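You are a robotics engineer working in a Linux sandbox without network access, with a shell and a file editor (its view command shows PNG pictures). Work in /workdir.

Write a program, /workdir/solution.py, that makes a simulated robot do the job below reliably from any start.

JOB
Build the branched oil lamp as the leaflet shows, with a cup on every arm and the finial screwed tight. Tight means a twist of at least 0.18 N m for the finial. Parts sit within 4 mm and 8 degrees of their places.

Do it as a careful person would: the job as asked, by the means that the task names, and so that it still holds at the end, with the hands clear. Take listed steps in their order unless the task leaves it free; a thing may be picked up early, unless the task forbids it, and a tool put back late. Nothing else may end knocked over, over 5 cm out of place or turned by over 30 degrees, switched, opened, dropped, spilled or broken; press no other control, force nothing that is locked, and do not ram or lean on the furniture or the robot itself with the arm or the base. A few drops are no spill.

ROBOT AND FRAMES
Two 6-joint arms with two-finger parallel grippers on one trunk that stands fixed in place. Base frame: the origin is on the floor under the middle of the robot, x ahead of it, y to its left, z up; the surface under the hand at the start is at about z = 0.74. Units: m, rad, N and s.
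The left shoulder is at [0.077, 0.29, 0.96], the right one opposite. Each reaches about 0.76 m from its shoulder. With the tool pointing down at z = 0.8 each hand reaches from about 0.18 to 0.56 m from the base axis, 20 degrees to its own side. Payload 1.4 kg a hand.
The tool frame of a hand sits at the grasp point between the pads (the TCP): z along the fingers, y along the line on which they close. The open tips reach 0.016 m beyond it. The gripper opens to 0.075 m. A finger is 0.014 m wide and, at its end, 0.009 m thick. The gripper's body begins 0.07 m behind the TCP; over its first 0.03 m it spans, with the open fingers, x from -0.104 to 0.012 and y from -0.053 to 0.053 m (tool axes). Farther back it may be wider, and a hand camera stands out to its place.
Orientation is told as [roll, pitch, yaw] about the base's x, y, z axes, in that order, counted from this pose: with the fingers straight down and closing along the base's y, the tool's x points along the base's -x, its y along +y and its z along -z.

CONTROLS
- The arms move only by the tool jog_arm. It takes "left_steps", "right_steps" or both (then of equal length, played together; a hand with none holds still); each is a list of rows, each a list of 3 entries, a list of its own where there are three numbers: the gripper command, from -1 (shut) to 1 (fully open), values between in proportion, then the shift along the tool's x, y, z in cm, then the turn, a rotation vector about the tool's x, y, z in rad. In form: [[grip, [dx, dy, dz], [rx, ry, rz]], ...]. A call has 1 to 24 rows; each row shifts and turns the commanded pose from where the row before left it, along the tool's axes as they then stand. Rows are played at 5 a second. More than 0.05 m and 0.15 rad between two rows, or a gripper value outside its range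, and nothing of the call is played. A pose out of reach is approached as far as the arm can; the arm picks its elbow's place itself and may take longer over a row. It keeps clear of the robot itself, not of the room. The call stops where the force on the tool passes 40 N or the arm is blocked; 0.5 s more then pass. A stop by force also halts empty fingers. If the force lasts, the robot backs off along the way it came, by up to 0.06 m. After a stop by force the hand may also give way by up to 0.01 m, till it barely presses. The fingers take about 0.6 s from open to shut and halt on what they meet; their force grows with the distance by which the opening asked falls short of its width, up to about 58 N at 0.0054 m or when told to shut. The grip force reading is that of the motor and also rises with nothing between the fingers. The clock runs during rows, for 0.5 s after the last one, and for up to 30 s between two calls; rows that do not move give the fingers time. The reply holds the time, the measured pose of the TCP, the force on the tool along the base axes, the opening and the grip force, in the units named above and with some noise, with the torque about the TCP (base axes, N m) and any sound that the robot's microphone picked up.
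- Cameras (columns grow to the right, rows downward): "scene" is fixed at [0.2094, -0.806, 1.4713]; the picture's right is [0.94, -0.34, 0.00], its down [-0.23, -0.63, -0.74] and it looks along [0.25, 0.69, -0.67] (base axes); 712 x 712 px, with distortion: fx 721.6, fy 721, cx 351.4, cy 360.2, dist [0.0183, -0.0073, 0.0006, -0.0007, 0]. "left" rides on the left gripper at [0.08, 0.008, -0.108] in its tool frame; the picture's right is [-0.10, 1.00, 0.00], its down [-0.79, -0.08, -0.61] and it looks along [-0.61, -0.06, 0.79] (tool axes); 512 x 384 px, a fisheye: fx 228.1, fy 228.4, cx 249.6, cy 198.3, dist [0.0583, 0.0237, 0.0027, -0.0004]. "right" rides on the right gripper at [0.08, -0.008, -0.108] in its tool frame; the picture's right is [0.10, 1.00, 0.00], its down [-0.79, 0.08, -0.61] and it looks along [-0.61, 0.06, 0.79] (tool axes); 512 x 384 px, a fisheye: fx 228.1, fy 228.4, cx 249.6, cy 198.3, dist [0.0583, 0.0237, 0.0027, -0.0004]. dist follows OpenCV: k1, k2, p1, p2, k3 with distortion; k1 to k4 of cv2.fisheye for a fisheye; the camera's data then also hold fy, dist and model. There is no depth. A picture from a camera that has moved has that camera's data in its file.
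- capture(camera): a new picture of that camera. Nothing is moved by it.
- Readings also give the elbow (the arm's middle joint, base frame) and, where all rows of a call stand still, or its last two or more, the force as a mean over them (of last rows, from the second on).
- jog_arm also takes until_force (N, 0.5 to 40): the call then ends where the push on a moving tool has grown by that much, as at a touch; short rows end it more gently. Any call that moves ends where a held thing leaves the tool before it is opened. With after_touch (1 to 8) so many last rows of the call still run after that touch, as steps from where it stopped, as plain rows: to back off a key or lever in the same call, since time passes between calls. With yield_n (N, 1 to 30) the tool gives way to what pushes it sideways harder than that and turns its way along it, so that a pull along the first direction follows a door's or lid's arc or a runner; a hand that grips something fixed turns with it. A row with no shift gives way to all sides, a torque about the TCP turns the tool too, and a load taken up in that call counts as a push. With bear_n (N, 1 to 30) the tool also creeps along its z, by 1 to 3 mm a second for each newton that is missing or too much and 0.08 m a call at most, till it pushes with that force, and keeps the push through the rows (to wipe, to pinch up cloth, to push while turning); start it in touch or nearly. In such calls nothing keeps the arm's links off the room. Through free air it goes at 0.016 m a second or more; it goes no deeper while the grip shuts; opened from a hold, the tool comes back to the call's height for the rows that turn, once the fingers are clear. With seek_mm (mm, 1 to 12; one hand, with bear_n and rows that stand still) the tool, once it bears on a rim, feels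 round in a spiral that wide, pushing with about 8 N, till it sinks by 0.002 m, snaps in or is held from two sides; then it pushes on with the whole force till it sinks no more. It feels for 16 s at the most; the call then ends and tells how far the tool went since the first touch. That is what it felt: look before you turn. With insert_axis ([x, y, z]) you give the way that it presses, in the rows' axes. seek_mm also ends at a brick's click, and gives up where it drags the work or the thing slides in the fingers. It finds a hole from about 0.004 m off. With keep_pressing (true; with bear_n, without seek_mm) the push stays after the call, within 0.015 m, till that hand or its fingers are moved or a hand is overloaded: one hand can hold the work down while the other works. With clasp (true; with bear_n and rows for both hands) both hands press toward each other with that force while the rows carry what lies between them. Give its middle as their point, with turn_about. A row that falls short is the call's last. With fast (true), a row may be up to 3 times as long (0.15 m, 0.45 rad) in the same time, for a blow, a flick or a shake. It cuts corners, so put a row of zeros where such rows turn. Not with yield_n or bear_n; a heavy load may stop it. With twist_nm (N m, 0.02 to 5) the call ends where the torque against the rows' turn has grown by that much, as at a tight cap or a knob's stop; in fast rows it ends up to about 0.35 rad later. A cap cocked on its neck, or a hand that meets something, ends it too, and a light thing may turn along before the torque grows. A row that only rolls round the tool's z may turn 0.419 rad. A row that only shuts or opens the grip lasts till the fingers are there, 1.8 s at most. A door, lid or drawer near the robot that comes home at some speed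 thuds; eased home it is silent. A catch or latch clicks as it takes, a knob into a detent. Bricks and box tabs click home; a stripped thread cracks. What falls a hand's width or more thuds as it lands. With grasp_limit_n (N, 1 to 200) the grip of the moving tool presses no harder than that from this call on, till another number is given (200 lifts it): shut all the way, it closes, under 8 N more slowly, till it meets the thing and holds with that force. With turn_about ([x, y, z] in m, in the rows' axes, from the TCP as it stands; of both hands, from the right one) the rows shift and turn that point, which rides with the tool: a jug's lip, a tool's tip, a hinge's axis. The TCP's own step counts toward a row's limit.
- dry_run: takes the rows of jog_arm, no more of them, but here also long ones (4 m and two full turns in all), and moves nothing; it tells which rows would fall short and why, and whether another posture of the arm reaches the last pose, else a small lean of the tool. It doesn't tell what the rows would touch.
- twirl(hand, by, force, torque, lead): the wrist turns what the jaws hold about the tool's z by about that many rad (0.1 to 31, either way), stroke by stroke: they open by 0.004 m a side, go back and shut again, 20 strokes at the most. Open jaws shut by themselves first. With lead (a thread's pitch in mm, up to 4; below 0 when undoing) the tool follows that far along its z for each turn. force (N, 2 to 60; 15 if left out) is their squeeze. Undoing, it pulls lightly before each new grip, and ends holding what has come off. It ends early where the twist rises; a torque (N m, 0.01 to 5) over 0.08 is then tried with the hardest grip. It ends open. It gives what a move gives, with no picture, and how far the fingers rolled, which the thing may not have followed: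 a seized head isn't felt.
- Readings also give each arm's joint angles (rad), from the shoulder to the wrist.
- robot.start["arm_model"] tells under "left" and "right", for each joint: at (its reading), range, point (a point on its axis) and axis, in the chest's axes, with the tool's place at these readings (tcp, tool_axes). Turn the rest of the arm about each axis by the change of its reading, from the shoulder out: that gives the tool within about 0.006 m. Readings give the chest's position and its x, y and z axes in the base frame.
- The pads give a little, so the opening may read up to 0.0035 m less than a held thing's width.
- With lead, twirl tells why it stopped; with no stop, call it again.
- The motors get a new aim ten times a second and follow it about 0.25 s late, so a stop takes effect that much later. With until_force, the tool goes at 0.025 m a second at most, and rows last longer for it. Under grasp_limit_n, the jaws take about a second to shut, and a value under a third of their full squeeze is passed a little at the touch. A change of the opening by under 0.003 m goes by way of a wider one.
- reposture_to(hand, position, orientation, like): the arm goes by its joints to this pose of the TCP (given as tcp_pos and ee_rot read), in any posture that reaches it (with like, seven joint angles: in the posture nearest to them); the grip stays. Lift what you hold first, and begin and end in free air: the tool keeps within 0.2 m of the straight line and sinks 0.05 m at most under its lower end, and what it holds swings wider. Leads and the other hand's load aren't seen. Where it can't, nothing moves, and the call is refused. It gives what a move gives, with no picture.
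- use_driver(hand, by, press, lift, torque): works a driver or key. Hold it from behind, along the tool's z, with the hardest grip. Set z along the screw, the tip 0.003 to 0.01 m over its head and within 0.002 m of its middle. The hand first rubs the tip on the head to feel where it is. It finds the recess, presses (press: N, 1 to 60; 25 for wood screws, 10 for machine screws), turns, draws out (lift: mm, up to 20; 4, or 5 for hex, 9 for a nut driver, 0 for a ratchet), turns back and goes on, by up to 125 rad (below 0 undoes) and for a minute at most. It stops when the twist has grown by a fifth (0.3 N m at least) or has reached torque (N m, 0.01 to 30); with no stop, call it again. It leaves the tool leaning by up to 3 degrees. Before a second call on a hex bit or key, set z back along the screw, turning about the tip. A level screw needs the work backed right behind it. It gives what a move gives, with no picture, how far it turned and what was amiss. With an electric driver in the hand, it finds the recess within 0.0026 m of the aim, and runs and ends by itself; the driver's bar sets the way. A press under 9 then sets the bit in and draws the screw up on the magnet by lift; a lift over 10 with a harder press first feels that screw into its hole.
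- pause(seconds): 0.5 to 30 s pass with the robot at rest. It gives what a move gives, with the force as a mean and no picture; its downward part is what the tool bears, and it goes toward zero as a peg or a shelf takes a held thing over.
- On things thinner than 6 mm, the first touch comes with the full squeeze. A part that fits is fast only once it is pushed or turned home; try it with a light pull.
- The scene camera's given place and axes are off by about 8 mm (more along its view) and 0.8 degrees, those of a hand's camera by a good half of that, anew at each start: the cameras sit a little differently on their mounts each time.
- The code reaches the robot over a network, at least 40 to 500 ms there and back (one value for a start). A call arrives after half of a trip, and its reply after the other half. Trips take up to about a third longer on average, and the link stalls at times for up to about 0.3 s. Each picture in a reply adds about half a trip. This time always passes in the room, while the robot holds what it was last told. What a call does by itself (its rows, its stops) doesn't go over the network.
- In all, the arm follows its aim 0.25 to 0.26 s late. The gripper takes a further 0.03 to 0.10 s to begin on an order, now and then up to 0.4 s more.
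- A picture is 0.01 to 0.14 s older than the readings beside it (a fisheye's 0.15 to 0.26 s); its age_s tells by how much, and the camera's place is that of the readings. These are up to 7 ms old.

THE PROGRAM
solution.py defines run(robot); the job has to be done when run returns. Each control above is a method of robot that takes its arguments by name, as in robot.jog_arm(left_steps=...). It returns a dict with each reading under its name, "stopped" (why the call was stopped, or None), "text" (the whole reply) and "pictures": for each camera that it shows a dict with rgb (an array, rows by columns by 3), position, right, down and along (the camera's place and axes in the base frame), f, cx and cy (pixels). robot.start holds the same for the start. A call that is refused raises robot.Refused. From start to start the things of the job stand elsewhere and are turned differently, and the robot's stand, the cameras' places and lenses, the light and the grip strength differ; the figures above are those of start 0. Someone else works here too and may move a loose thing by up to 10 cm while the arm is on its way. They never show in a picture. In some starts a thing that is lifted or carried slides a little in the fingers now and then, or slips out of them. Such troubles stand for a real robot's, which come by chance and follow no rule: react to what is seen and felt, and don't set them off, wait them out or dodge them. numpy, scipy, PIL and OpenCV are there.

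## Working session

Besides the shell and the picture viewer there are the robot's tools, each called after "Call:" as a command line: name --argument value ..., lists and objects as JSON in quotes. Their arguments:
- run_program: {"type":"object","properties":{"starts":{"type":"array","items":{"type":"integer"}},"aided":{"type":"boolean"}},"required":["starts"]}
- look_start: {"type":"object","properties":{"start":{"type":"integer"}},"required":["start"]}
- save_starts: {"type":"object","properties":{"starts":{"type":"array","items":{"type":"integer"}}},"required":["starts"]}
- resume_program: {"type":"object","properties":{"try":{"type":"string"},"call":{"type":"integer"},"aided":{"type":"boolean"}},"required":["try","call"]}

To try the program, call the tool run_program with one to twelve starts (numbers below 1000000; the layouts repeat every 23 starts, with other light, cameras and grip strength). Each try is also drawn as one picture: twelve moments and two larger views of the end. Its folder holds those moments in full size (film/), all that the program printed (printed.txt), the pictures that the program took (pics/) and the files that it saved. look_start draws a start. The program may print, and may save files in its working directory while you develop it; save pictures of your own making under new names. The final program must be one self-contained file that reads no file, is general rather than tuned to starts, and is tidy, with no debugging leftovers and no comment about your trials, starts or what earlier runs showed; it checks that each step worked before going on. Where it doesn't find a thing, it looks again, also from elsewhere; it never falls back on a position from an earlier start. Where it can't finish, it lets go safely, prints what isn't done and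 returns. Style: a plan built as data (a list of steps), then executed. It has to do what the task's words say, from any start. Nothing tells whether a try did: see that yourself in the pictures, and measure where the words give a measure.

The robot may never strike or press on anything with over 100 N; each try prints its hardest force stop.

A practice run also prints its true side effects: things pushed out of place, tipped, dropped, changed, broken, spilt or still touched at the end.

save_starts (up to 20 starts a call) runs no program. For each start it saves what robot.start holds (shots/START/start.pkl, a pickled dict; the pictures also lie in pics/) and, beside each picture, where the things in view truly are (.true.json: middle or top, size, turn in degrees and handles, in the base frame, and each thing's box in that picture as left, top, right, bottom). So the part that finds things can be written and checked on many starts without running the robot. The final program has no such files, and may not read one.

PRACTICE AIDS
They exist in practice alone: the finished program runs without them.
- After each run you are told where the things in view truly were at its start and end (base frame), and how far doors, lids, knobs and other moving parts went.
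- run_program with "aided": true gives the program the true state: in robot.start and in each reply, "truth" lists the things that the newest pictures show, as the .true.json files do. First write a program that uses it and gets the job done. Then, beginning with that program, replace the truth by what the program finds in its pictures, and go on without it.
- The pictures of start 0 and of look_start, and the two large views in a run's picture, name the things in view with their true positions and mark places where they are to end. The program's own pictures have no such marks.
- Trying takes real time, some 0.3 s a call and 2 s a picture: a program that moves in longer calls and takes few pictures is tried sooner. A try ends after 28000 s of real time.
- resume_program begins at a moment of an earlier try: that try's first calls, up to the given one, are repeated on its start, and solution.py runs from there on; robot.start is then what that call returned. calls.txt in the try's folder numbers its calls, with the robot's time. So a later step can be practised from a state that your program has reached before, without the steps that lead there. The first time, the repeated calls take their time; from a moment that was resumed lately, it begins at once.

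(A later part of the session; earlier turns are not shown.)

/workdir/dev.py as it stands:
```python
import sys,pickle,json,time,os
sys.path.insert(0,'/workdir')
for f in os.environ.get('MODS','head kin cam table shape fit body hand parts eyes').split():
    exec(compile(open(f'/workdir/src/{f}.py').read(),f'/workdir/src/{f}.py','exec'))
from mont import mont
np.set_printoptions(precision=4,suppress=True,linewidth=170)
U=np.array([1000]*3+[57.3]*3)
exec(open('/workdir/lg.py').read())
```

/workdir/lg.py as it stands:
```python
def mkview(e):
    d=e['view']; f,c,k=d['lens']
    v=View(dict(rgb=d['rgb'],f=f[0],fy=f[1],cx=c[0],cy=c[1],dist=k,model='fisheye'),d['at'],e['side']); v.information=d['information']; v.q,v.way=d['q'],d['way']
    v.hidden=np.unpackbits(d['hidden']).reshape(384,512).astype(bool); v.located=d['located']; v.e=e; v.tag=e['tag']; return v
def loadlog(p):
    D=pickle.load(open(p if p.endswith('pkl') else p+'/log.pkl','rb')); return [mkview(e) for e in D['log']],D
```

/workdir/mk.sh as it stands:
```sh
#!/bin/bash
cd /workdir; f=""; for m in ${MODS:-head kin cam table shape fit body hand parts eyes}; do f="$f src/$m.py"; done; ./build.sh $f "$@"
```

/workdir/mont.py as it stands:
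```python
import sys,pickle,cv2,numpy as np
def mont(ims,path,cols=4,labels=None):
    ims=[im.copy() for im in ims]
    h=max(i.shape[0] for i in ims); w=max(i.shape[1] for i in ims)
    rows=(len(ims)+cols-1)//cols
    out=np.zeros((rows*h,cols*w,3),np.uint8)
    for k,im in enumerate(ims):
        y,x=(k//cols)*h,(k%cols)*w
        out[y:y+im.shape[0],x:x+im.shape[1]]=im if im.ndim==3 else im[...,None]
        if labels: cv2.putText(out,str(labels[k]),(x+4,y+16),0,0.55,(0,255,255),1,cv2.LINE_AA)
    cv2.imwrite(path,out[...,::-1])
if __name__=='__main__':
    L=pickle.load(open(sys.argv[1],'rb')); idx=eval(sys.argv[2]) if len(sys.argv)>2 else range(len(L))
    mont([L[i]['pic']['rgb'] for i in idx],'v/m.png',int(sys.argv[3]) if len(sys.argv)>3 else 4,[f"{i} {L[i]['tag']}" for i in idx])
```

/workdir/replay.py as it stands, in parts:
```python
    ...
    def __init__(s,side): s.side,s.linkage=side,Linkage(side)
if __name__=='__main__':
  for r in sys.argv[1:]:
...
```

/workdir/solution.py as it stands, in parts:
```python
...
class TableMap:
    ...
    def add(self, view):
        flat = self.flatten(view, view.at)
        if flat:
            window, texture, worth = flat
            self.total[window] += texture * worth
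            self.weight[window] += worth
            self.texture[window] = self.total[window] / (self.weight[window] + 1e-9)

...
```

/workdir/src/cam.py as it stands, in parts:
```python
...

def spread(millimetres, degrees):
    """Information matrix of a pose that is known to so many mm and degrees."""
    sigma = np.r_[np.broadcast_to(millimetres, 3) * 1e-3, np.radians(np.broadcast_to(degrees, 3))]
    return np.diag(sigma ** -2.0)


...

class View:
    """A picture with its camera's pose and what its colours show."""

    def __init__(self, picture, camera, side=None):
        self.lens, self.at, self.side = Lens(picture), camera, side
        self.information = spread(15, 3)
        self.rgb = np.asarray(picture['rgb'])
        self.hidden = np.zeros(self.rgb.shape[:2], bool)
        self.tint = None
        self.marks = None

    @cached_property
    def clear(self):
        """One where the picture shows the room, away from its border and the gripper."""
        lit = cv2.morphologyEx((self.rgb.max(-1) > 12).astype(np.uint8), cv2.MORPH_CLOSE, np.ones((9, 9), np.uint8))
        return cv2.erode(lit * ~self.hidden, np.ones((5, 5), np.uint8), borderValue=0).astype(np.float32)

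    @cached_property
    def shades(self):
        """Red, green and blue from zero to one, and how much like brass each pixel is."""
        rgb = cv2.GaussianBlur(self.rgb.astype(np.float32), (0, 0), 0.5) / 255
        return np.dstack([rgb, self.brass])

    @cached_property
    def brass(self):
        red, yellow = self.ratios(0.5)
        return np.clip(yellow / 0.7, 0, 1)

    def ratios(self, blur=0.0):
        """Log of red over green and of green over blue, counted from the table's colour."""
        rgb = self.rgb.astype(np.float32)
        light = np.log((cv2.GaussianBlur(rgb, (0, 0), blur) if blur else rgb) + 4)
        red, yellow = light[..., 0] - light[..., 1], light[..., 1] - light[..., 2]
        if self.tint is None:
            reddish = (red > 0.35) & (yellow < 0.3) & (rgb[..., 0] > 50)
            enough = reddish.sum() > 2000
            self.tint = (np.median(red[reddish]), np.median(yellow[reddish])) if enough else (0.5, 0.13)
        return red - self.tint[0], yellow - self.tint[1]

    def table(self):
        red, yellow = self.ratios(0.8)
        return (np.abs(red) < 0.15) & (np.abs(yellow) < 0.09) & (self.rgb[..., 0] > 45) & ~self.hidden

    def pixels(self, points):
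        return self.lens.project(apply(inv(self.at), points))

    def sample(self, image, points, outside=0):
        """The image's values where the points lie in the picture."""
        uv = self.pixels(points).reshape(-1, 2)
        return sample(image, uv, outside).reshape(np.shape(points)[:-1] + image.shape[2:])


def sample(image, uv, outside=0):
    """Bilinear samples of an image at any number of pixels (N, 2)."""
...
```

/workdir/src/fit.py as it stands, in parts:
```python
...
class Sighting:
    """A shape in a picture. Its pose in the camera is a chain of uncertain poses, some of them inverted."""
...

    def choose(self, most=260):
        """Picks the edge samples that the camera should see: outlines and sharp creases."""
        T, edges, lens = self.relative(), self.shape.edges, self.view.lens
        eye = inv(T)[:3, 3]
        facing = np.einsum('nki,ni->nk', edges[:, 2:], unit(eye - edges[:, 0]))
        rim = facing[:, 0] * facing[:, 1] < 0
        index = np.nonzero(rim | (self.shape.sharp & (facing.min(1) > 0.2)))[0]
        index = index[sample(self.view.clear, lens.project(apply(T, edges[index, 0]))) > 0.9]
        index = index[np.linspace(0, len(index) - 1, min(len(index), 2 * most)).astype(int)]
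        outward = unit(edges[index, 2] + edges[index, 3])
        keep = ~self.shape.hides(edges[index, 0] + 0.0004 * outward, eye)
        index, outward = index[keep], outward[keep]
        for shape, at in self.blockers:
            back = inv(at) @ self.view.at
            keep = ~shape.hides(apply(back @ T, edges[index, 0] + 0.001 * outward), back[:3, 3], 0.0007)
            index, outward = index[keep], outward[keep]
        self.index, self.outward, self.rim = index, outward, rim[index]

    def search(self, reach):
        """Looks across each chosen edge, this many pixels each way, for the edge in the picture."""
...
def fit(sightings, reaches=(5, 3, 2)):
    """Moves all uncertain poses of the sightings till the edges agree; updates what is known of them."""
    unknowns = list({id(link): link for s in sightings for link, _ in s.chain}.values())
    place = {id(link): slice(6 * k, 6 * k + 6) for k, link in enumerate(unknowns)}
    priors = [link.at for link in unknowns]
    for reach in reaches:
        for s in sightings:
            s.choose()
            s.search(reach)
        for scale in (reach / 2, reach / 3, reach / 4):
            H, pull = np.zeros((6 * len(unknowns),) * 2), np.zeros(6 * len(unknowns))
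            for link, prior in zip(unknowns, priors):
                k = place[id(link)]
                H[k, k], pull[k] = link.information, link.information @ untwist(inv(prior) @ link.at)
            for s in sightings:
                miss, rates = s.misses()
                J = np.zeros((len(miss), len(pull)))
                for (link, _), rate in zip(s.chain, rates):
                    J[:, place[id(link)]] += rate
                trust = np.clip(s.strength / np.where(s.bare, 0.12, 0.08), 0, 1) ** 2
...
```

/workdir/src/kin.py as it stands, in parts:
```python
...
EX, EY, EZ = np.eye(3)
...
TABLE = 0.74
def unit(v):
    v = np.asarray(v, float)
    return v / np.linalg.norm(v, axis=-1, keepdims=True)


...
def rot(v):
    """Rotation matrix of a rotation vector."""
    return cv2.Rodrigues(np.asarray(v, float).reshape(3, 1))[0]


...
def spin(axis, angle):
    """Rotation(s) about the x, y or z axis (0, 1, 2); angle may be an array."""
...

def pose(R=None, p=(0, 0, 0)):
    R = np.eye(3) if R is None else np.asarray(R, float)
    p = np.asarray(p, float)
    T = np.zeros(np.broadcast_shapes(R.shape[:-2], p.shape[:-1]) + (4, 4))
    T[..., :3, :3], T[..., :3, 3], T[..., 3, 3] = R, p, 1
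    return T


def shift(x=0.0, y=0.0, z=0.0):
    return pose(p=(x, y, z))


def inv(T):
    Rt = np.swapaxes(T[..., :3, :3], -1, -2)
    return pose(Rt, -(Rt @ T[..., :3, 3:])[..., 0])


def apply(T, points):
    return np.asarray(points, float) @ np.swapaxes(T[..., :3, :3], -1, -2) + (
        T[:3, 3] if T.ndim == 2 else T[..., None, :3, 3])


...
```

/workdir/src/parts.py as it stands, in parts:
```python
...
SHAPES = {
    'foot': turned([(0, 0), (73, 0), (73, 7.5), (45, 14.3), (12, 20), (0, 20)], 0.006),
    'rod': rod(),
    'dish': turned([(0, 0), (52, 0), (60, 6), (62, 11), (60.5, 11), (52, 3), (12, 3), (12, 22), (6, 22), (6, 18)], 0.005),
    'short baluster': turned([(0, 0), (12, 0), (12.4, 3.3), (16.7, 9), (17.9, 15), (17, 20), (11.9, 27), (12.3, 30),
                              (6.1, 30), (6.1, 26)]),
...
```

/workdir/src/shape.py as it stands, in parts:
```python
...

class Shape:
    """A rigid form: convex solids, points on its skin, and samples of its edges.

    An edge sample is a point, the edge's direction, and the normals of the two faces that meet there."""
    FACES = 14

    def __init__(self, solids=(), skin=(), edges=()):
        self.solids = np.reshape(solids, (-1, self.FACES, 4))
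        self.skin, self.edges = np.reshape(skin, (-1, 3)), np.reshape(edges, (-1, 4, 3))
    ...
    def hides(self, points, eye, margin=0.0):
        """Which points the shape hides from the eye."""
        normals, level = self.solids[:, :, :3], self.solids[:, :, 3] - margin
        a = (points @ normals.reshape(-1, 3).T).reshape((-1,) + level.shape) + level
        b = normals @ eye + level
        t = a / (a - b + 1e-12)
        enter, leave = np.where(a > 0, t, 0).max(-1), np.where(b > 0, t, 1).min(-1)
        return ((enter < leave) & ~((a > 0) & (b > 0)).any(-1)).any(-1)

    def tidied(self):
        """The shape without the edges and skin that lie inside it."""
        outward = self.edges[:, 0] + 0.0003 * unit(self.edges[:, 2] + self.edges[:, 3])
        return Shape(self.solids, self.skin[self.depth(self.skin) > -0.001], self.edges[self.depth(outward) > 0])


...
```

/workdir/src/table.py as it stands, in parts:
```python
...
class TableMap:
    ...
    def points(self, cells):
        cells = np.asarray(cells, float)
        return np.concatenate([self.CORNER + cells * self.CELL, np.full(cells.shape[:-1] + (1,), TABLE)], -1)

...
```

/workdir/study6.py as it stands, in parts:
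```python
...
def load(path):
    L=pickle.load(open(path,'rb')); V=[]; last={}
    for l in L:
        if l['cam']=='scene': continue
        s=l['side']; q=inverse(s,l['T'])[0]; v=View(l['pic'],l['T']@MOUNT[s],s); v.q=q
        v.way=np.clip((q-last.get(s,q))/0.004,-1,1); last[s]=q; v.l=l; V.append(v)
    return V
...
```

View /workdir/v/m.png

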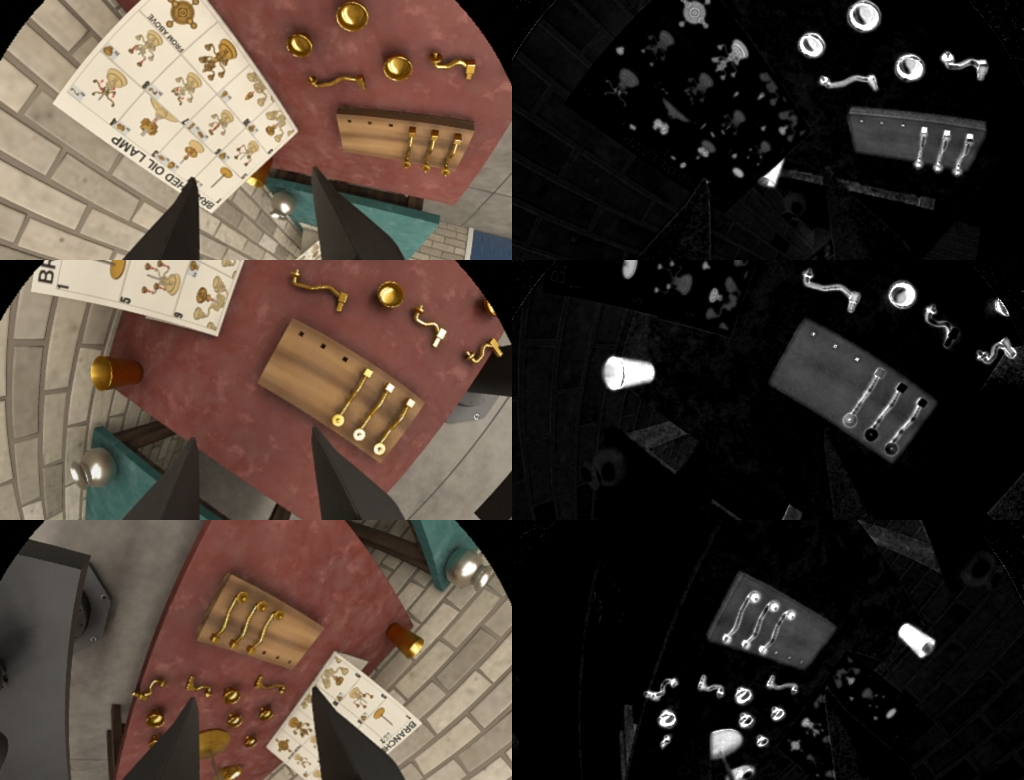

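```bash
cd /workdir; python3 - <<'EOF'
s=open('src/cam.py').read()
s=s.replace('''    def ratios(self''','''    @cached_property
    def evidence(self):
        """From one where the picture shows brass to minus one where it shows something else; zero where it is blind."""
        yellow = self.ratios(0.5)[1]
        ground = np.clip(cv2.morphologyEx(cv2.medianBlur(yellow, 5), cv2.MORPH_CLOSE, np.ones((9, 9))), 0, 1)
        ground = np.minimum(cv2.morphologyEx(ground, cv2.MORPH_OPEN, np.ones((25, 25))), 0.34)
        brass = np.clip((yellow - ground - 0.1) / 0.25, 0, 1)
        glare = np.clip((cv2.GaussianBlur(self.rgb[..., 1], (0, 0), 0.5) - 195.0) / 25, 0, 1).astype(np.float32)
        glare *= cv2.dilate(brass, np.ones((11, 11))) * (yellow > -0.1)
        return (2 * np.maximum(brass, 0.8 * glare) - 1) * self.clear

    def ratios(self''')
open('src/cam.py','w').write(s)
EOF
cat > t1.py <<'EOF'
exec(open('dev.py').read())
ims=[]
for n,ks in ((27,(4,1)),(30,(2,11)),(26,(4,0))):
  V,D=loadlog(f'ds/{n}.pkl')
  for k in ks:
    v=V[k]; ims.append(v.rgb[:220,60:460]); ims.append(np.dstack([(v.evidence[:220,60:460]+1)*127]*3).astype(np.uint8))
mont(ims,'v/m.png',4)
EOF
python3 t1.py
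```

```text
(no output)
```

View /workdir/v/m.png

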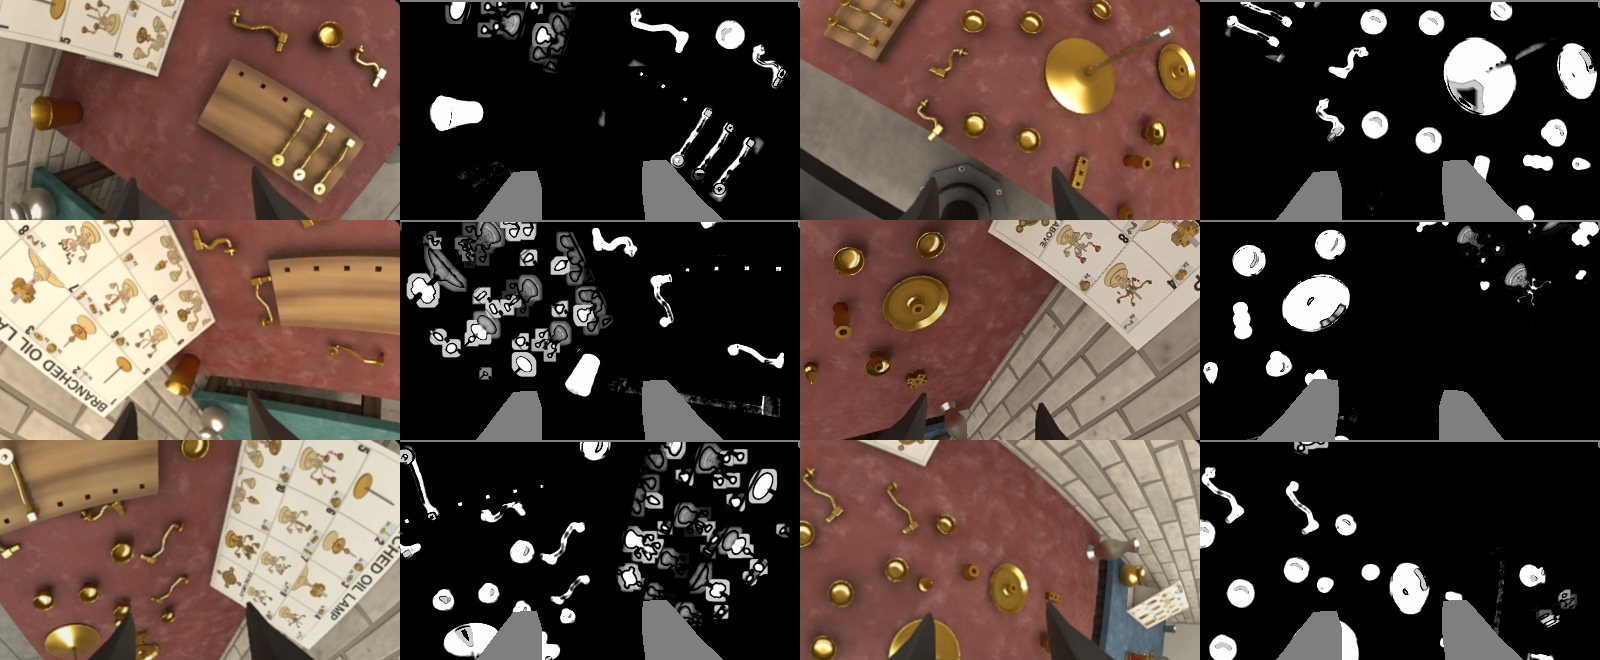

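```bash
cd /workdir; python3 - <<'EOF'
s=open('src/cam.py').read()
a=s.index("        yellow = self.ratios(0.5)[1]\n        ground"); b=s.index("    def ratios(self")
s=s[:a]+'''        yellow, green = self.ratios(0.5)[1], self.rgb[..., 1].copy()
        ground = cv2.morphologyEx(cv2.medianBlur(yellow, 5), cv2.MORPH_CLOSE, np.ones((9, 9)))
        ground = np.clip(cv2.morphologyEx(ground, cv2.MORPH_OPEN, np.ones((25, 25))), 0, 0.34)
        brass = np.clip((yellow - ground * np.clip((215.0 - green) / 30, 0, 1) - 0.1) / 0.25, 0, 1)
        glare = np.clip((green / (cv2.medianBlur(green, 31) + 1.0) - 1.2) / 0.2, 0, 1) * (yellow > -0.1)
        glare = np.maximum(glare, self.rgb[..., 0] > 252) * cv2.dilate(brass, np.ones((7, 7)))
        return ((2 * np.maximum(brass, 0.8 * glare) - 1) * self.clear).astype(np.float32)

'''+s[b:]
open('src/cam.py','w').write(s)
s=open('src/shape.py').read()
s=s.replace('''    def tidied(self):''','''    @cached_property
    def probes(self):
        """Points just inside the skin, and points a little way outside it."""
        cloud = self.middle + np.random.default_rng(0).uniform(-1, 1, (30000, 3)) * (np.ptp(self.skin, axis=0) / 2 + 0.008)
        depth = self.depth(cloud)
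        return [scattered(cloud[(depth > a) & (depth < b)], 64) for a, b in ((-0.003, -0.0015), (0.0045, 0.007))]

    @cached_property
    def rests(self):
        """The directions, in its own axes, in which the shape can lie on a flat ground; the steadiest first."""
        hull, centre = ConvexHull(self.skin), self.skin.mean(0)
        height = -(hull.equations[:, :3] @ centre + hull.equations[:, 3])
        normals = hull.equations[np.argsort(height), :3]
        lowest = ~np.triu(normals @ normals.T > 0.95, 1).any(0)
        return normals[lowest]

    def tidied(self):''')
s=s.replace('''class Shape:''','''def scattered(points, n):
    """Some of the points, as far from one another as can be."""
    chosen, distance = [0], np.full(len(points), np.inf)
    while len(chosen) < min(n, len(points)):
        distance = np.minimum(distance, np.linalg.norm(points - points[chosen[-1]], axis=1))
        chosen.append(distance.argmax())
    return points[chosen]


class Shape:''')
open('src/shape.py','w').write(s)
EOF
cat > t1.py <<'EOF'
exec(open('dev.py').read())
for k,s in SHAPES.items():
    r=s.rests; h=(s.skin@r.T).max(0)-r@s.skin.mean(0)
    print(k,len(s.solids),len(s.skin),len(s.edges),[len(p) for p in s.probes],len(r),sorted(set((round(float(np.degrees(np.arccos(np.clip(-a[2],-1,1))))/3)*3,round(float(b)*1000)) for a,b in zip(r,h))))
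print(SHAPES['long arm'].rests,SHAPES['short arm'].rests)
import collections
C=collections.Counter()
for n in range(23):
    for t in json.load(open(f'/workdir/shots/{n}/pics/000_scene.true.json'))['things']:
        C[(t['name'],t['tilt'],t['centre'][2])]+=1
print(sorted(C.items()))
EOF
python3 t1.py
```

```text
foot 3 1165 6240 [64, 64] 14 [(0, 6), (90, 73), (180, 14)]
rod 4 417 704 [64, 64] 20 [(0, 102), (90, 4), (96, 13), (96, 14), (114, 40), (114, 43), (114, 44), (123, 53), (129, 64), (138, 73), (138, 74), (141, 76), (141, 77), (180, 97)]
dish 3 1370 3168 [64, 64] 8 [(0, 5), (36, 35), (66, 55), (180, 17)]
short baluster 6 334 1040 [64, 64] 10 [(0, 16), (78, 18), (114, 17), (180, 14)]
tall baluster 9 428 1344 [64, 64] 3 [(0, 29), (87, 13), (180, 31)]
cross hub 2 590 564 [64, 64] 10 [(0, 8), (90, 28), (90, 29), (180, 10)]
straight hub 1 330 336 [64, 64] 6 [(0, 8), (90, 11), (90, 29), (180, 10)]
long arm 11 333 1626 [64, 64] 17 [(15, 15), (63, 34), (63, 35), (63, 36), (81, 7), (81, 8), (90, 21), (90, 35), (90, 44), (90, 47), (90, 53), (123, 11), (168, 14)]
short arm 11 284 1195 [64, 64] 21 [(0, 27), (27, 14), (63, 21), (63, 22), (66, 9), (81, 7), (81, 8), (90, 16), (90, 23), (90, 24), (90, 29), (90, 30), (90, 33), (132, 12), (162, 14), (180, 21)]
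cup 7 482 1188 [64, 64] 20 [(0, 17), (60, 16), (81, 19), (129, 22), (180, 11)]
bowl 6 762 2352 [64, 64] 4 [(0, 25), (63, 22), (84, 25), (180, 12)]
finial 6 270 1024 [64, 64] 20 [(0, 16), (102, 12), (180, 29)]
[[-0.0075 -0.991  -0.1336]
 [-0.0075  0.991  -0.1336]
 [-0.0888 -0.8446  0.528 ]
 [-0.0888  0.8446  0.528 ]
 [-0.189   0.      0.982 ]
 [ 0.2502  0.     -0.9682]
 [ 0.309  -0.9511 -0.    ]
 [ 0.309   0.9511 -0.    ]
 [ 0.8211 -0.3656 -0.4383]
 [ 0.8211  0.3656 -0.4383]
 [ 0.6691 -0.7431 -0.    ]
 [ 0.6691  0.7431 -0.    ]
 [ 0.8846  0.     -0.4663]
 [ 0.9135 -0.4067 -0.    ]
 [ 0.9135  0.4067  0.    ]
 [ 1.      0.      0.    ]
 [-1.      0.     -0.    ]] [[-0.0121 -0.9909 -0.1342]
 [-0.0121  0.9909 -0.1342]
 [ 0.2307 -0.8819 -0.4112]
 [ 0.2307  0.8819 -0.4112]
 [-0.1685 -0.7329  0.6592]
 [-0.1685  0.7329  0.6592]
 [-0.3123  0.      0.95  ]
 [ 0.437   0.     -0.8995]
 [ 0.309  -0.9511  0.    ]
 [ 0.309   0.9511 -0.    ]
 [ 0.      0.      1.    ]
 [ 0.8211 -0.3656 -0.4383]
 [ 0.8211  0.3656 -0.4383]
 [ 0.8846 -0.     -0.4663]
 [ 0.6691 -0.7431 -0.    ]
 [ 0.6691  0.7431  0.    ]
 [-0.     -0.     -1.    ]
 [ 0.9135 -0.4067 -0.    ]
 [ 0.9135  0.4067  0.    ]
 [ 1.     -0.     -0.    ]
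 [-1.      0.     -0.    ]]
[(('cross hub', 0, 0.749), 23), (('drip dish', 0, 0.751), 23), (('lamp foot', 0, 0.849), 23), (('long lamp arm', 2, 0.766), 1), (('long lamp arm', 2, 0.769), 14), (('long lamp arm', 11, 0.766), 1), (('long lamp arm', 15, 0.753), 6), (('long lamp arm', 21, 0.74), 2), (('long lamp arm', 56, 0.749), 1), (('long lamp arm', 71, 0.743), 1), (('long lamp arm', 81, 0.747), 49), (('long lamp arm', 90, 0.748), 17), (('oil cup', 0, 0.754), 115), (('short baluster', 0, 0.755), 23), (('short lamp arm', 2, 0.77), 1), (('short lamp arm', 9, 0.766), 1), (('short lamp arm', 25, 0.741), 1), (('short lamp arm', 81, 0.747), 20), (('straight hub', 0, 0.749), 23), (('tall baluster', 0, 0.77), 23)]
```

```bash
cd /workdir; python3 - <<'EOF'
s=open('src/shape.py').read()
a=s.index("        hull, centre = ConvexHull(self.skin)"); b=s.index("    def tidied(self)")
s=s[:a]+'''        planes, centre = ConvexHull(self.skin).equations, self.skin.mean(0)
        height = -(planes[:, :3] @ centre + planes[:, 3])
        under = centre + height[:, None] * planes[:, :3]
        order = np.argsort(height)
        normals = planes[order[(under[order] @ planes[:, :3].T + planes[:, 3]).max(1) < 0.0003], :3]
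        return normals[~np.triu(normals @ normals.T > 0.95, 1).any(0)]

'''+s[b:]
s=s.replace("in which the shape can lie on a flat ground; the steadiest first.","that point down when the shape lies on a flat ground.")
open('src/shape.py','w').write(s)
s=open('src/kin.py').read()
s=s.replace('''def pose(R=None''','''def swing(a, b):
    """The least rotation that takes the direction a to b."""
    axis = np.cross(a, b)
    if np.linalg.norm(axis) < 1e-6:
        axis = np.cross(a, np.eye(3)[np.abs(a).argmin()])
    return rot(unit(axis) * np.arccos(np.clip(unit(a) @ unit(b), -1, 1)))


def pose(R=None''')
open('src/kin.py','w').write(s)
s=open('src/cam.py').read()
s=s.replace('''def spread(millimetres, degrees):
    """Information matrix of a pose that is known to so many mm and degrees."""
    sigma = np.r_[np.broadcast_to(millimetres, 3) * 1e-3, np.radians(np.broadcast_to(degrees, 3))]
    return np.diag(sigma ** -2.0)
''','''def spread(millimetres, degrees, at=np.eye(4)):
    """Information matrix of a pose that is known to so many mm and degrees, along the axes in which it is given."""
    sigma = np.r_[np.broadcast_to(millimetres, 3) * 1e-3, np.radians(np.broadcast_to(degrees, 3))]
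    root = np.kron(np.eye(2), at[:3, :3]) / sigma[:, None]
    return root.T @ root
''')
s=s.replace('''class View:''','''class Guess:
    """An uncertain pose."""

    def __init__(self, at, information):
        self.at, self.information = at, information


class View:''')
open('src/cam.py','w').write(s)
s=open('src/fit.py').read()
s=s.replace("back = inv(at) @ self.view.at\n","back = inv(at) @ self.view.at\n")
s=s.replace('''        for shape, at in self.blockers:
''','''        for shape, at in self.blockers:
            if not len(index):
                break
''')
s=s.replace('''        for s in sightings:
            s.choose()
            s.search(reach)
''','''        for s in sightings:
            s.choose()
        sightings = [s for s in sightings if len(s.index)]
        for s in sightings:
            s.search(reach)
''')
s=s.replace("        index = index[np.linspace(0, len(index) - 1, min(len(index), 2 * most)).astype(int)]\n","        index = index[np.linspace(0, len(index) - 1, min(len(index), most)).astype(int)]\n").replace("most=260):\n        \"\"\"Picks","most=400):\n        \"\"\"Picks")
s=s.replace("points @ normals.reshape(-1, 3).T).reshape((-1,) + level.shape)","points @ normals.reshape(-1, 3).T).reshape((len(points),) + level.shape)")
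open('src/fit.py','w').write(s)
s=open('src/shape.py').read()
s=s.replace("reshape((-1,) + level.shape)","reshape((len(points),) + level.shape)")
open('src/shape.py','w').write(s)
s=open('src/parts.py').read()
s+='''COUNTS = {kind: {'long arm': 4, 'short arm': 2, 'cup': 6}.get(kind, 1) for kind in SHAPES if kind != 'rod'}
'''
open('src/parts.py','w').write(s)
EOF
cat > src/find.py <<'EOF'


# ---------------------------------------------------------------- finding parts in pictures

class Thing(Guess):
    """A part of the lamp, as far as it is known."""

    def __init__(self, kind, at):
        super().__init__(at, spread(5, 12))
        self.kind, self.shape, self.likeness = kind, SHAPES[kind], 0.0

    @property
    def middle(self):
        return apply(self.at, self.shape.middle)

    @property
    def solid(self):
        return self.shape, self.at


def lattice(low, high, size):
    return np.stack(np.meshgrid(*(np.arange(a, b, size, dtype=np.float32) for a, b in zip(low, high)), indexing='ij'), -1)


def in_the_way(solids, view, target, radius):
    """Those of the solids that may hide, or be hidden by, a ball about the target."""
    eye = view.at[:3, 3]
    rays = np.array([apply(at, shape.middle) for shape, at in solids] + [target]) - eye
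    size = np.arcsin(np.minimum(np.r_[[shape.radius for shape, _ in solids], radius] / np.linalg.norm(rays, axis=1), 1))
    apart = np.arccos(np.clip(unit(rays) @ unit(rays[-1]), -1, 1))
    return [solid for solid, near in zip(solids, apart < size + size[-1]) if near]


def silhouette(view, shape, at):
    """A window of the picture about the shape, and the pixels in it that the shape covers."""
    uv, size = view.pixels(apply(at, shape.skin)), (view.lens.width, view.lens.height)
    (left, top), (right, bottom) = np.clip([uv.min(0) - 6, uv.max(0) + 7], 0, size).astype(int)
    window, back = np.s_[top:bottom, left:right], inv(at) @ view.at
    rays, covered = view.lens.grid[window], np.zeros((bottom - top, right - left), np.uint8)
    if covered.size:
        cv2.fillConvexPoly(covered, cv2.convexHull((uv - (left, top)).round().astype(np.int32)), 1)
        covered = cv2.dilate(covered, np.ones((3, 3), np.uint8))
        covered[covered > 0] = shape.hides(apply(back, 2 * rays[covered > 0]), back[:3, 3])
    return window, covered


def widened(image, pixels):
    return cv2.dilate(image, cv2.getStructuringElement(cv2.MORPH_ELLIPSE, (2 * pixels + 1,) * 2))


def showing(views, point, most=7):
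    """The nearest of the views that show this point."""
    seen = [v for v in views if v.sample(v.clear, point[None])[0] > 0.9 and np.linalg.norm(v.at[:3, 3] - point) < 0.75]
    return sorted(seen, key=lambda v: np.linalg.norm(v.at[:3, 3] - point))[:most]


def refine(thing, views, solids, reaches=(5, 3, 2)):
    """Fits a thing to the edges in the views; tells what share of its edges they show."""
    sightings = [Sighting(v, thing.shape, [(Guess(v.at, v.information), True), (thing, False)],
                          in_the_way(solids, v, thing.middle, thing.shape.radius)) for v in views]
    fit(sightings, reaches)
    return sum(s.support * s.count for s in sightings) / max(sum(s.count for s in sightings), 1)


class Search:
    """Finds parts where the views agree on brass that no known thing accounts for."""
    CELL = 0.0025

    def __init__(self, views, known):
        self.views, self.known, self.rng = views, [], np.random.default_rng(len(views))
        self.taken = {view: np.zeros(view.hidden.shape, np.uint8) for view in views}
        for thing in known:
            self.accept(thing)

    def accept(self, thing):
        self.known.append(thing)
        for view in self.views:
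            window, covered = silhouette(view, *thing.solid)
            if covered.size:
                self.taken[view][window] |= widened(covered, 2)

    def agreement(self, points, slack):
        """From zero to one: how well the views agree on new brass at the points, give or take some pixels."""
        against, support, alive = np.zeros(len(points)), np.zeros(len(points)), np.arange(len(points))
        for view in self.views:
            evidence = widened(view.evidence, slack) if slack else view.evidence
            seen = view.sample(np.dstack([evidence, evidence * (1 - self.taken[view])]), points[alive])
            weight = np.minimum(0.15 / ((points[alive] - view.at[:3, 3]) ** 2).sum(1), 1) ** 1.5
            against[alive] += weight * np.maximum(-seen[:, 0], 0)
            support[alive] += np.sqrt(weight) * np.maximum(seen[:, 1], 0)
            alive = alive[against[alive] < 3.5]
        return np.exp(-against * 5 / (support + 2.5)) * np.clip(support - 0.9, 0, 1)

    def lumps(self, low, high):
        """The lumps of new brass in a box of space: the corner and the cells' agreement of each."""
        grid = lattice(low, high, 2 * self.CELL)
        coarse = np.stack([self.agreement(grid[:, :, k].reshape(-1, 3), 2).reshape(grid.shape[:2])
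                           for k in range(grid.shape[2])], -1)
        labels = ndimage.label(coarse > 0.4, np.ones((3, 3, 3)))[0]
        for k, box in enumerate(ndimage.find_objects(labels)):
            mine = ndimage.binary_dilation(np.pad(labels[box] == k + 1, 2), np.ones((3, 3, 3)))
            mine, corner = np.kron(mine, np.ones((2, 2, 2), bool)), grid[box][0, 0, 0] - 4.5 * self.CELL
            cells = np.zeros(mine.shape, np.float32)
            cells[mine] = self.agreement(corner + np.argwhere(mine) * self.CELL, 0)
            if (cells > 0.5).sum() > 60:
                yield corner, cells

    def match(self, kind, corner, cells):
        """The pose in which a kind of part fits a lump best, and how well it does."""
        shape, rng, full = SHAPES[kind], self.rng, np.argwhere(cells > 0.5) * self.CELL + corner
        inner, outer = shape.probes
        probes = (np.vstack([inner, outer]) - shape.middle).astype(np.float32)
        weights = np.r_[np.full(len(inner), 1 / len(inner)), np.full(len(outer), -0.6 / len(outer))]

        def worth(R, p):
            at = (probes @ np.swapaxes(R, 1, 2).astype(np.float32) + (p - corner).astype(np.float32)[:, None]) / self.CELL
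            index = np.ravel_multi_index(np.moveaxis((at + 0.5).astype(int), -1, 0), cells.shape, mode='clip')
            return cells.ravel()[index] @ weights

        n = 6000 if 'arm' in kind else 1500
        rests = np.array([np.eye(3)] * 2 + [swing(down, -EZ) for down in shape.rests])
        rest = rng.integers(0, len(rests), n)
        R = spin(2, rng.uniform(0, 2 * np.pi, n)) @ rests[rest]
        p = full[rng.integers(0, len(full), n)] - (R @ probes[rng.integers(0, len(inner), n), :, None])[..., 0]
        p[n // 3:, 2] = TABLE - (rests[:, 2] @ (shape.skin - shape.middle).T).min(1)[rest[n // 3:]]
        for size, kept in ((0.004, 40), (0.003, 25), (0.002, 12), (0.0015, 6), (0.001, 3)):
            best = np.argsort(-worth(R, p))[:kept]
            R, p, n = np.repeat(R[best], 20, 0), np.repeat(p[best], 20, 0), 20 * kept
            change = rng.normal(0, size, (n, 6)) * (np.arange(n) % 20 > 0)[:, None]
            change[::2, 2:5] = 0
            R, p = Rotation.from_rotvec(change[:, 3:] / shape.radius).as_matrix() @ R, p + change[:, :3]
        scores = worth(R, p)
        return scores.max(), pose(R[scores.argmax()], p[scores.argmax()]) @ shift(*-shape.middle)

    def likeness(self, thing):
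        """How much of the thing's silhouettes is new brass, less the new brass that lies round them."""
        inside, around = np.zeros(2), np.zeros(2)
        for view in showing(self.views, thing.middle):
            window, covered = silhouette(view, *thing.solid)
            if covered.size:
                evidence, free = view.evidence[window], view.clear[window] * (1 - self.taken[view][window])
                ring = widened(covered, 4) - widened(covered, 2)
                inside += (covered * free * evidence).sum(), (covered * (view.clear[window] + free) / 2).sum()
                around += (ring * free * np.maximum(evidence, 0)).sum(), (ring * free).sum()
        return inside[0] / (inside[1] + 30) - around[0] / (around[1] + 10)

    def examine(self, kind, at):
        """A thing fitted to the pictures from a rough pose."""
        thing, solids = Thing(kind, at), [t.solid for t in self.known]
        if 'arm' not in kind and at[2, 2] > 0.9 and abs(thing.middle[2] - thing.shape.middle[2] - TABLE) < 0.007:
            foot = np.r_[(thing.middle - thing.shape.middle)[:2], TABLE]
            thing.at = pose(swing(at[:3, 2], EZ) @ at[:3, :3], foot)
            thing.information = spread((5, 5, 0.3), (0.2, 0.2, 15))
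        thing.support = refine(thing, showing(self.views, thing.middle), solids)
        return thing

    def run(self, low, high, wanted):
        """Finds up to the wanted numbers of each kind in a box of space; the likeliest things come first."""
        wanted, found, boxes = dict(wanted), [], [(low, high)]
        for _ in range(4):
            offers, lumps = [], [lump for box in boxes for lump in self.lumps(*box)]
            for k, (corner, cells) in enumerate(lumps):
                extent = np.linalg.norm(np.ptp(np.argwhere(cells > 0.5), axis=0)) * self.CELL
                matches = [(kind, *self.match(kind, corner, cells)) for kind in wanted
                           if wanted[kind] and SHAPES[kind].radius < 0.9 * extent]
                matches = sorted((m for m in matches if m[1] > 0.3), key=lambda m: -m[1])[:3]
                offers += [(k, self.examine(kind, at)) for kind, _, at in matches]
            for _, thing in offers:
                thing.likeness = self.likeness(thing) * np.sqrt(thing.support)
            self.offers = getattr(self, 'offers', []) + offers
            settled = set()
            for k, thing in sorted(offers, key=lambda offer: -offer[1].likeness):
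                if k not in settled and wanted[thing.kind] and thing.likeness > 0.45:
                    settled.add(k)
                    wanted[thing.kind] -= 1
                    found.append(thing)
                    self.accept(thing)
            if not settled or not any(wanted.values()):
                break
            boxes = [(low, high)]
        return found
EOF
sed -i 's/parts eyes/parts find eyes/' mk.sh dev.py
cat > tdet.py <<'EOF'
exec(open('dev.py').read())
NAMES={'lamp foot':'foot','long lamp arm':'long arm','short lamp arm':'short arm','oil cup':'cup','drip dish':'dish'}
def draw(V,things,path,ks,scale=1):
    ims=[]
    for k in ks:
        v=V[k]; im=v.rgb.copy()
        for t in things:
            w,c=silhouette(v,*t.solid)
            if c.size: im[w][(widened(c,1)-c)>0]=(0,255,0)
            uv=v.pixels(t.middle); cv2.putText(im,t.kind[:2]+t.kind.split()[-1][0]+'%d'%(t.likeness*100),(int(uv[0])+8,int(uv[1])-8),0,0.35,(0,255,255),1)
        ims.append(im[:280])
    mont(ims,path,3)
if __name__=='__main__':
  for n in sys.argv[1:]:
    V,D=loadlog(f'ds/{n}.pkl'); t0=time.time()
    S=Search(V,[]); F=S.run(np.array([0.12,-0.8,TABLE-0.0125]),np.array([0.8,0.8,TABLE+0.07]),COUNTS); dt=time.time()-t0
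    E=[];miss=[]
    for t in D['truth']:
        kind=NAMES.get(t['name'],t['name']); c=np.array(t['centre'])
        d=[(np.linalg.norm((f.middle-c)[:2]),f) for f in F if f.kind==kind]
        if not d or min(x[0] for x in d)>0.012: miss.append((kind,t['centre'],t['tilt'])); continue
        f=min(d,key=lambda x:x[0])[1]; tl=np.degrees(np.arccos(np.clip(f.at[2,2],-1,1)))
        if abs(tl-t['tilt'])>6: miss.append(('tilt',kind,t['centre'],t['tilt'],round(tl)))
    short={k:v-sum(f.kind==k for f in F) for k,v in COUNTS.items() if v!=sum(f.kind==k for f in F)}
    rej=[t for _,t in S.offers if min(np.linalg.norm(t.middle-f.middle) for f in F)>0.05]
    print(n,'%.0fs'%dt,len(F),'offers',len(S.offers),'lacking',short,'wrong',miss,'worst',[(f.kind,round(f.likeness,2)) for f in sorted(F,key=lambda f:f.likeness)[:2]],'best stray %.2f'%max([t.likeness for t in rej],default=0),flush=True)
    pickle.dump([(f.kind,f.at,f.likeness,f.support,f.information) for f in F],open(f'ds/{n}_found.pkl','wb'))
  draw(V,F,'v/m.png',[0,1,2,4,11,13])
EOF
export OMP_NUM_THREADS=1; python3 tdet.py 23 27
```

```text
23 25s 20 offers 75 lacking {} wrong [('tilt', 'short baluster', [0.441, -0.484, 0.755], 0, 106), ('tilt', 'cross hub', [0.481, -0.2, 0.749], 0, 178), ('tilt', 'cup', [0.461, 0.231, 0.754], 0, 53), ('tilt', 'long arm', [0.677, 0.215, 0.748], 90, 84), ('tilt', 'cup', [0.642, -0.082, 0.754], 0, 59), ('tilt', 'cup', [0.668, 0.058, 0.754], 0, 64), ('tilt', 'tall baluster', [0.416, -0.326, 0.77], 0, 180)] worst [('short arm', np.float64(0.47)), ('dish', np.float64(0.52))] best stray 0.56
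27 30s 18 offers 84 lacking {'long arm': 2} wrong [('tilt', 'foot', [0.527, 0.03, 0.849], 0, 179), ('tilt', 'dish', [0.703, -0.151, 0.751], 0, 179), ('tilt', 'short baluster', [0.362, -0.207, 0.755], 0, 119), ('tilt', 'cross hub', [0.734, -0.363, 0.749], 0, 179), ('cup', [0.543, 0.159, 0.754], 0), ('long arm', [0.414, 0.409, 0.769], 2), ('cup', [0.63, 0.196, 0.754], 0), ('long arm', [0.454, 0.409, 0.769], 2), ('tilt', 'cup', [0.487, 0.239, 0.754], 0, 177), ('tilt', 'tall baluster', [0.457, -0.15, 0.77], 0, 179), ('tilt', 'straight hub', [0.373, -0.063, 0.749], 0, 112), ('tilt', 'cup', [0.364, 0.055, 0.754], 0, 176)] worst [('long arm', np.float64(0.45)), ('short baluster', np.float64(0.6))] best stray 0.54
```

View /workdir/v/m.png

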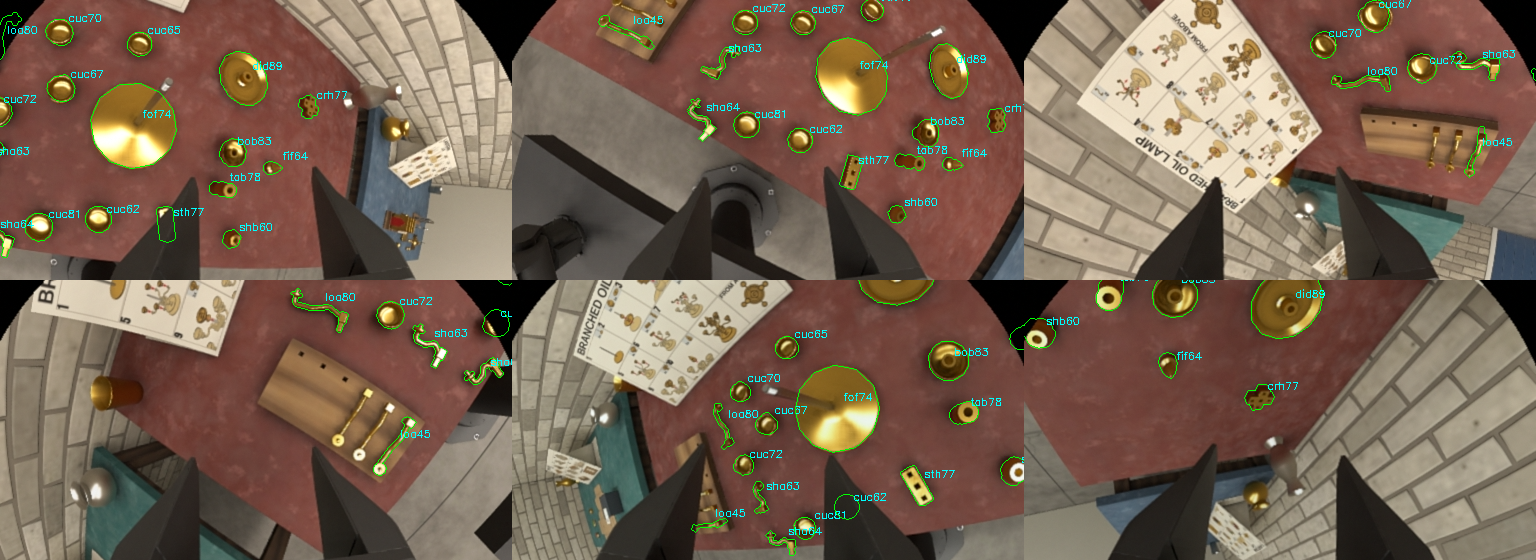

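```bash
cd /workdir; export OMP_NUM_THREADS=1; cat > t1.py <<'EOF'
exec(open('dev.py').read())
ims=[]
for n in (23,27,30,33):
    V,D=loadlog(f'ds/{n}.pkl')
    G=lattice((0.1,-0.9,TABLE),(0.96,0.9,TABLE+0.001),0.004)[:,:,0]
    acc=np.zeros(G.shape); w=np.zeros(G.shape[:2]); 
    C=np.stack([np.where(v.sample(v.clear,G)[...,None]>.9,v.sample(v.rgb.astype(np.float32),G),np.nan) for v in V])
    T=[cv2.erode(v.table().astype(np.float32),np.ones((3,3))) for v in V]
    near=lambda v,P: np.linalg.norm(P-v.at[:3,3],axis=-1)<0.8
    bare=sum((v.sample(t,G)>.9)*near(v,G) for v,t in zip(V,T))
    med=np.nan_to_num(np.nanmedian(C,0)).astype(np.uint8)
    H=np.zeros(G.shape[:2]); alive=bare==0
    for z in np.arange(0.005,0.3,0.005):
        P=G[alive]+z*EZ; c=sum((v.sample(t,P)>.9)*near(v,P) for v,t in zip(V,T))
        H[alive]=z; alive[alive]=c==0
    ims+= [med[::-1,::-1],cv2.applyColorMap((H/0.3*255).astype(np.uint8),cv2.COLORMAP_TURBO)[::-1,::-1,::-1],np.dstack([np.clip(np.sum(~np.isnan(C[...,0])&np.stack([np.linalg.norm(G-v.at[:3,3],axis=-1)<0.5 for v in V]),0)*32,0,255)]*3).astype(np.uint8)[::-1,::-1]]
    # plane sweep for the leaflet
    best=[]
    paper=(med.min(-1)>130)&(bare==0)
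    pts=G[paper&(G[...,0]<0.85)&(np.abs(G[...,1])<0.6)]; y0=np.median(pts[:,1])
    gs=[cv2.GaussianBlur(v.ratios(1)[1],(0,0),1) for v in V]
    def cost(x):
        u,s=np.meshgrid(np.linspace(-0.1,0.1,40),np.linspace(0.02,0.2,36)); d=np.array([np.cos(x[1]),np.sin(x[1]),0]); t=np.cross(EZ,d)
        P=np.array([x[0],y0,TABLE])+u[...,None]*t+s[...,None]*(d*np.cos(x[2])+EZ*np.sin(x[2]))
        S=np.stack([np.where(v.sample(v.clear,P)>.9,v.sample(g,P),np.nan) for v,g in zip(V,gs) if np.linalg.norm(v.at[:3,3]-P[18,20])<0.55])
        m=np.nanmean(S,0); return np.nanmean(np.nanvar(S,0))/np.nanvar(m)
    import itertools,warnings; warnings.simplefilter('ignore')
    from scipy.optimize import minimize
    x0=min(itertools.product(np.arange(0.66,0.8,0.02),np.radians([-24,-12,0,12,24]),np.radians([55,65,75])),key=cost); r=minimize(cost,x0,method='Nelder-Mead',options=dict(xatol=1e-3,fatol=1e-3))
    print(n,y0,r.x[0],np.degrees(r.x[1:]),r.fun)
mont(ims,'v/m.png',3)
EOF
python3 t1.py 2>&1 | grep -v -i warn
```

```text
23 0.11598694 0.7398139544434583 [-0.005  59.3327] 0.011855116114020348
27 0.25598514 0.7454566864359611 [ 8.1199 59.8383] 0.008373073302209377
30 0.0959872 0.7050980555928372 [ 0.0096 59.8074] 0.028224727138876915
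33 0.27198493 0.6705172345348616 [ 0.0019 61.3235] 0.04151695594191551
```

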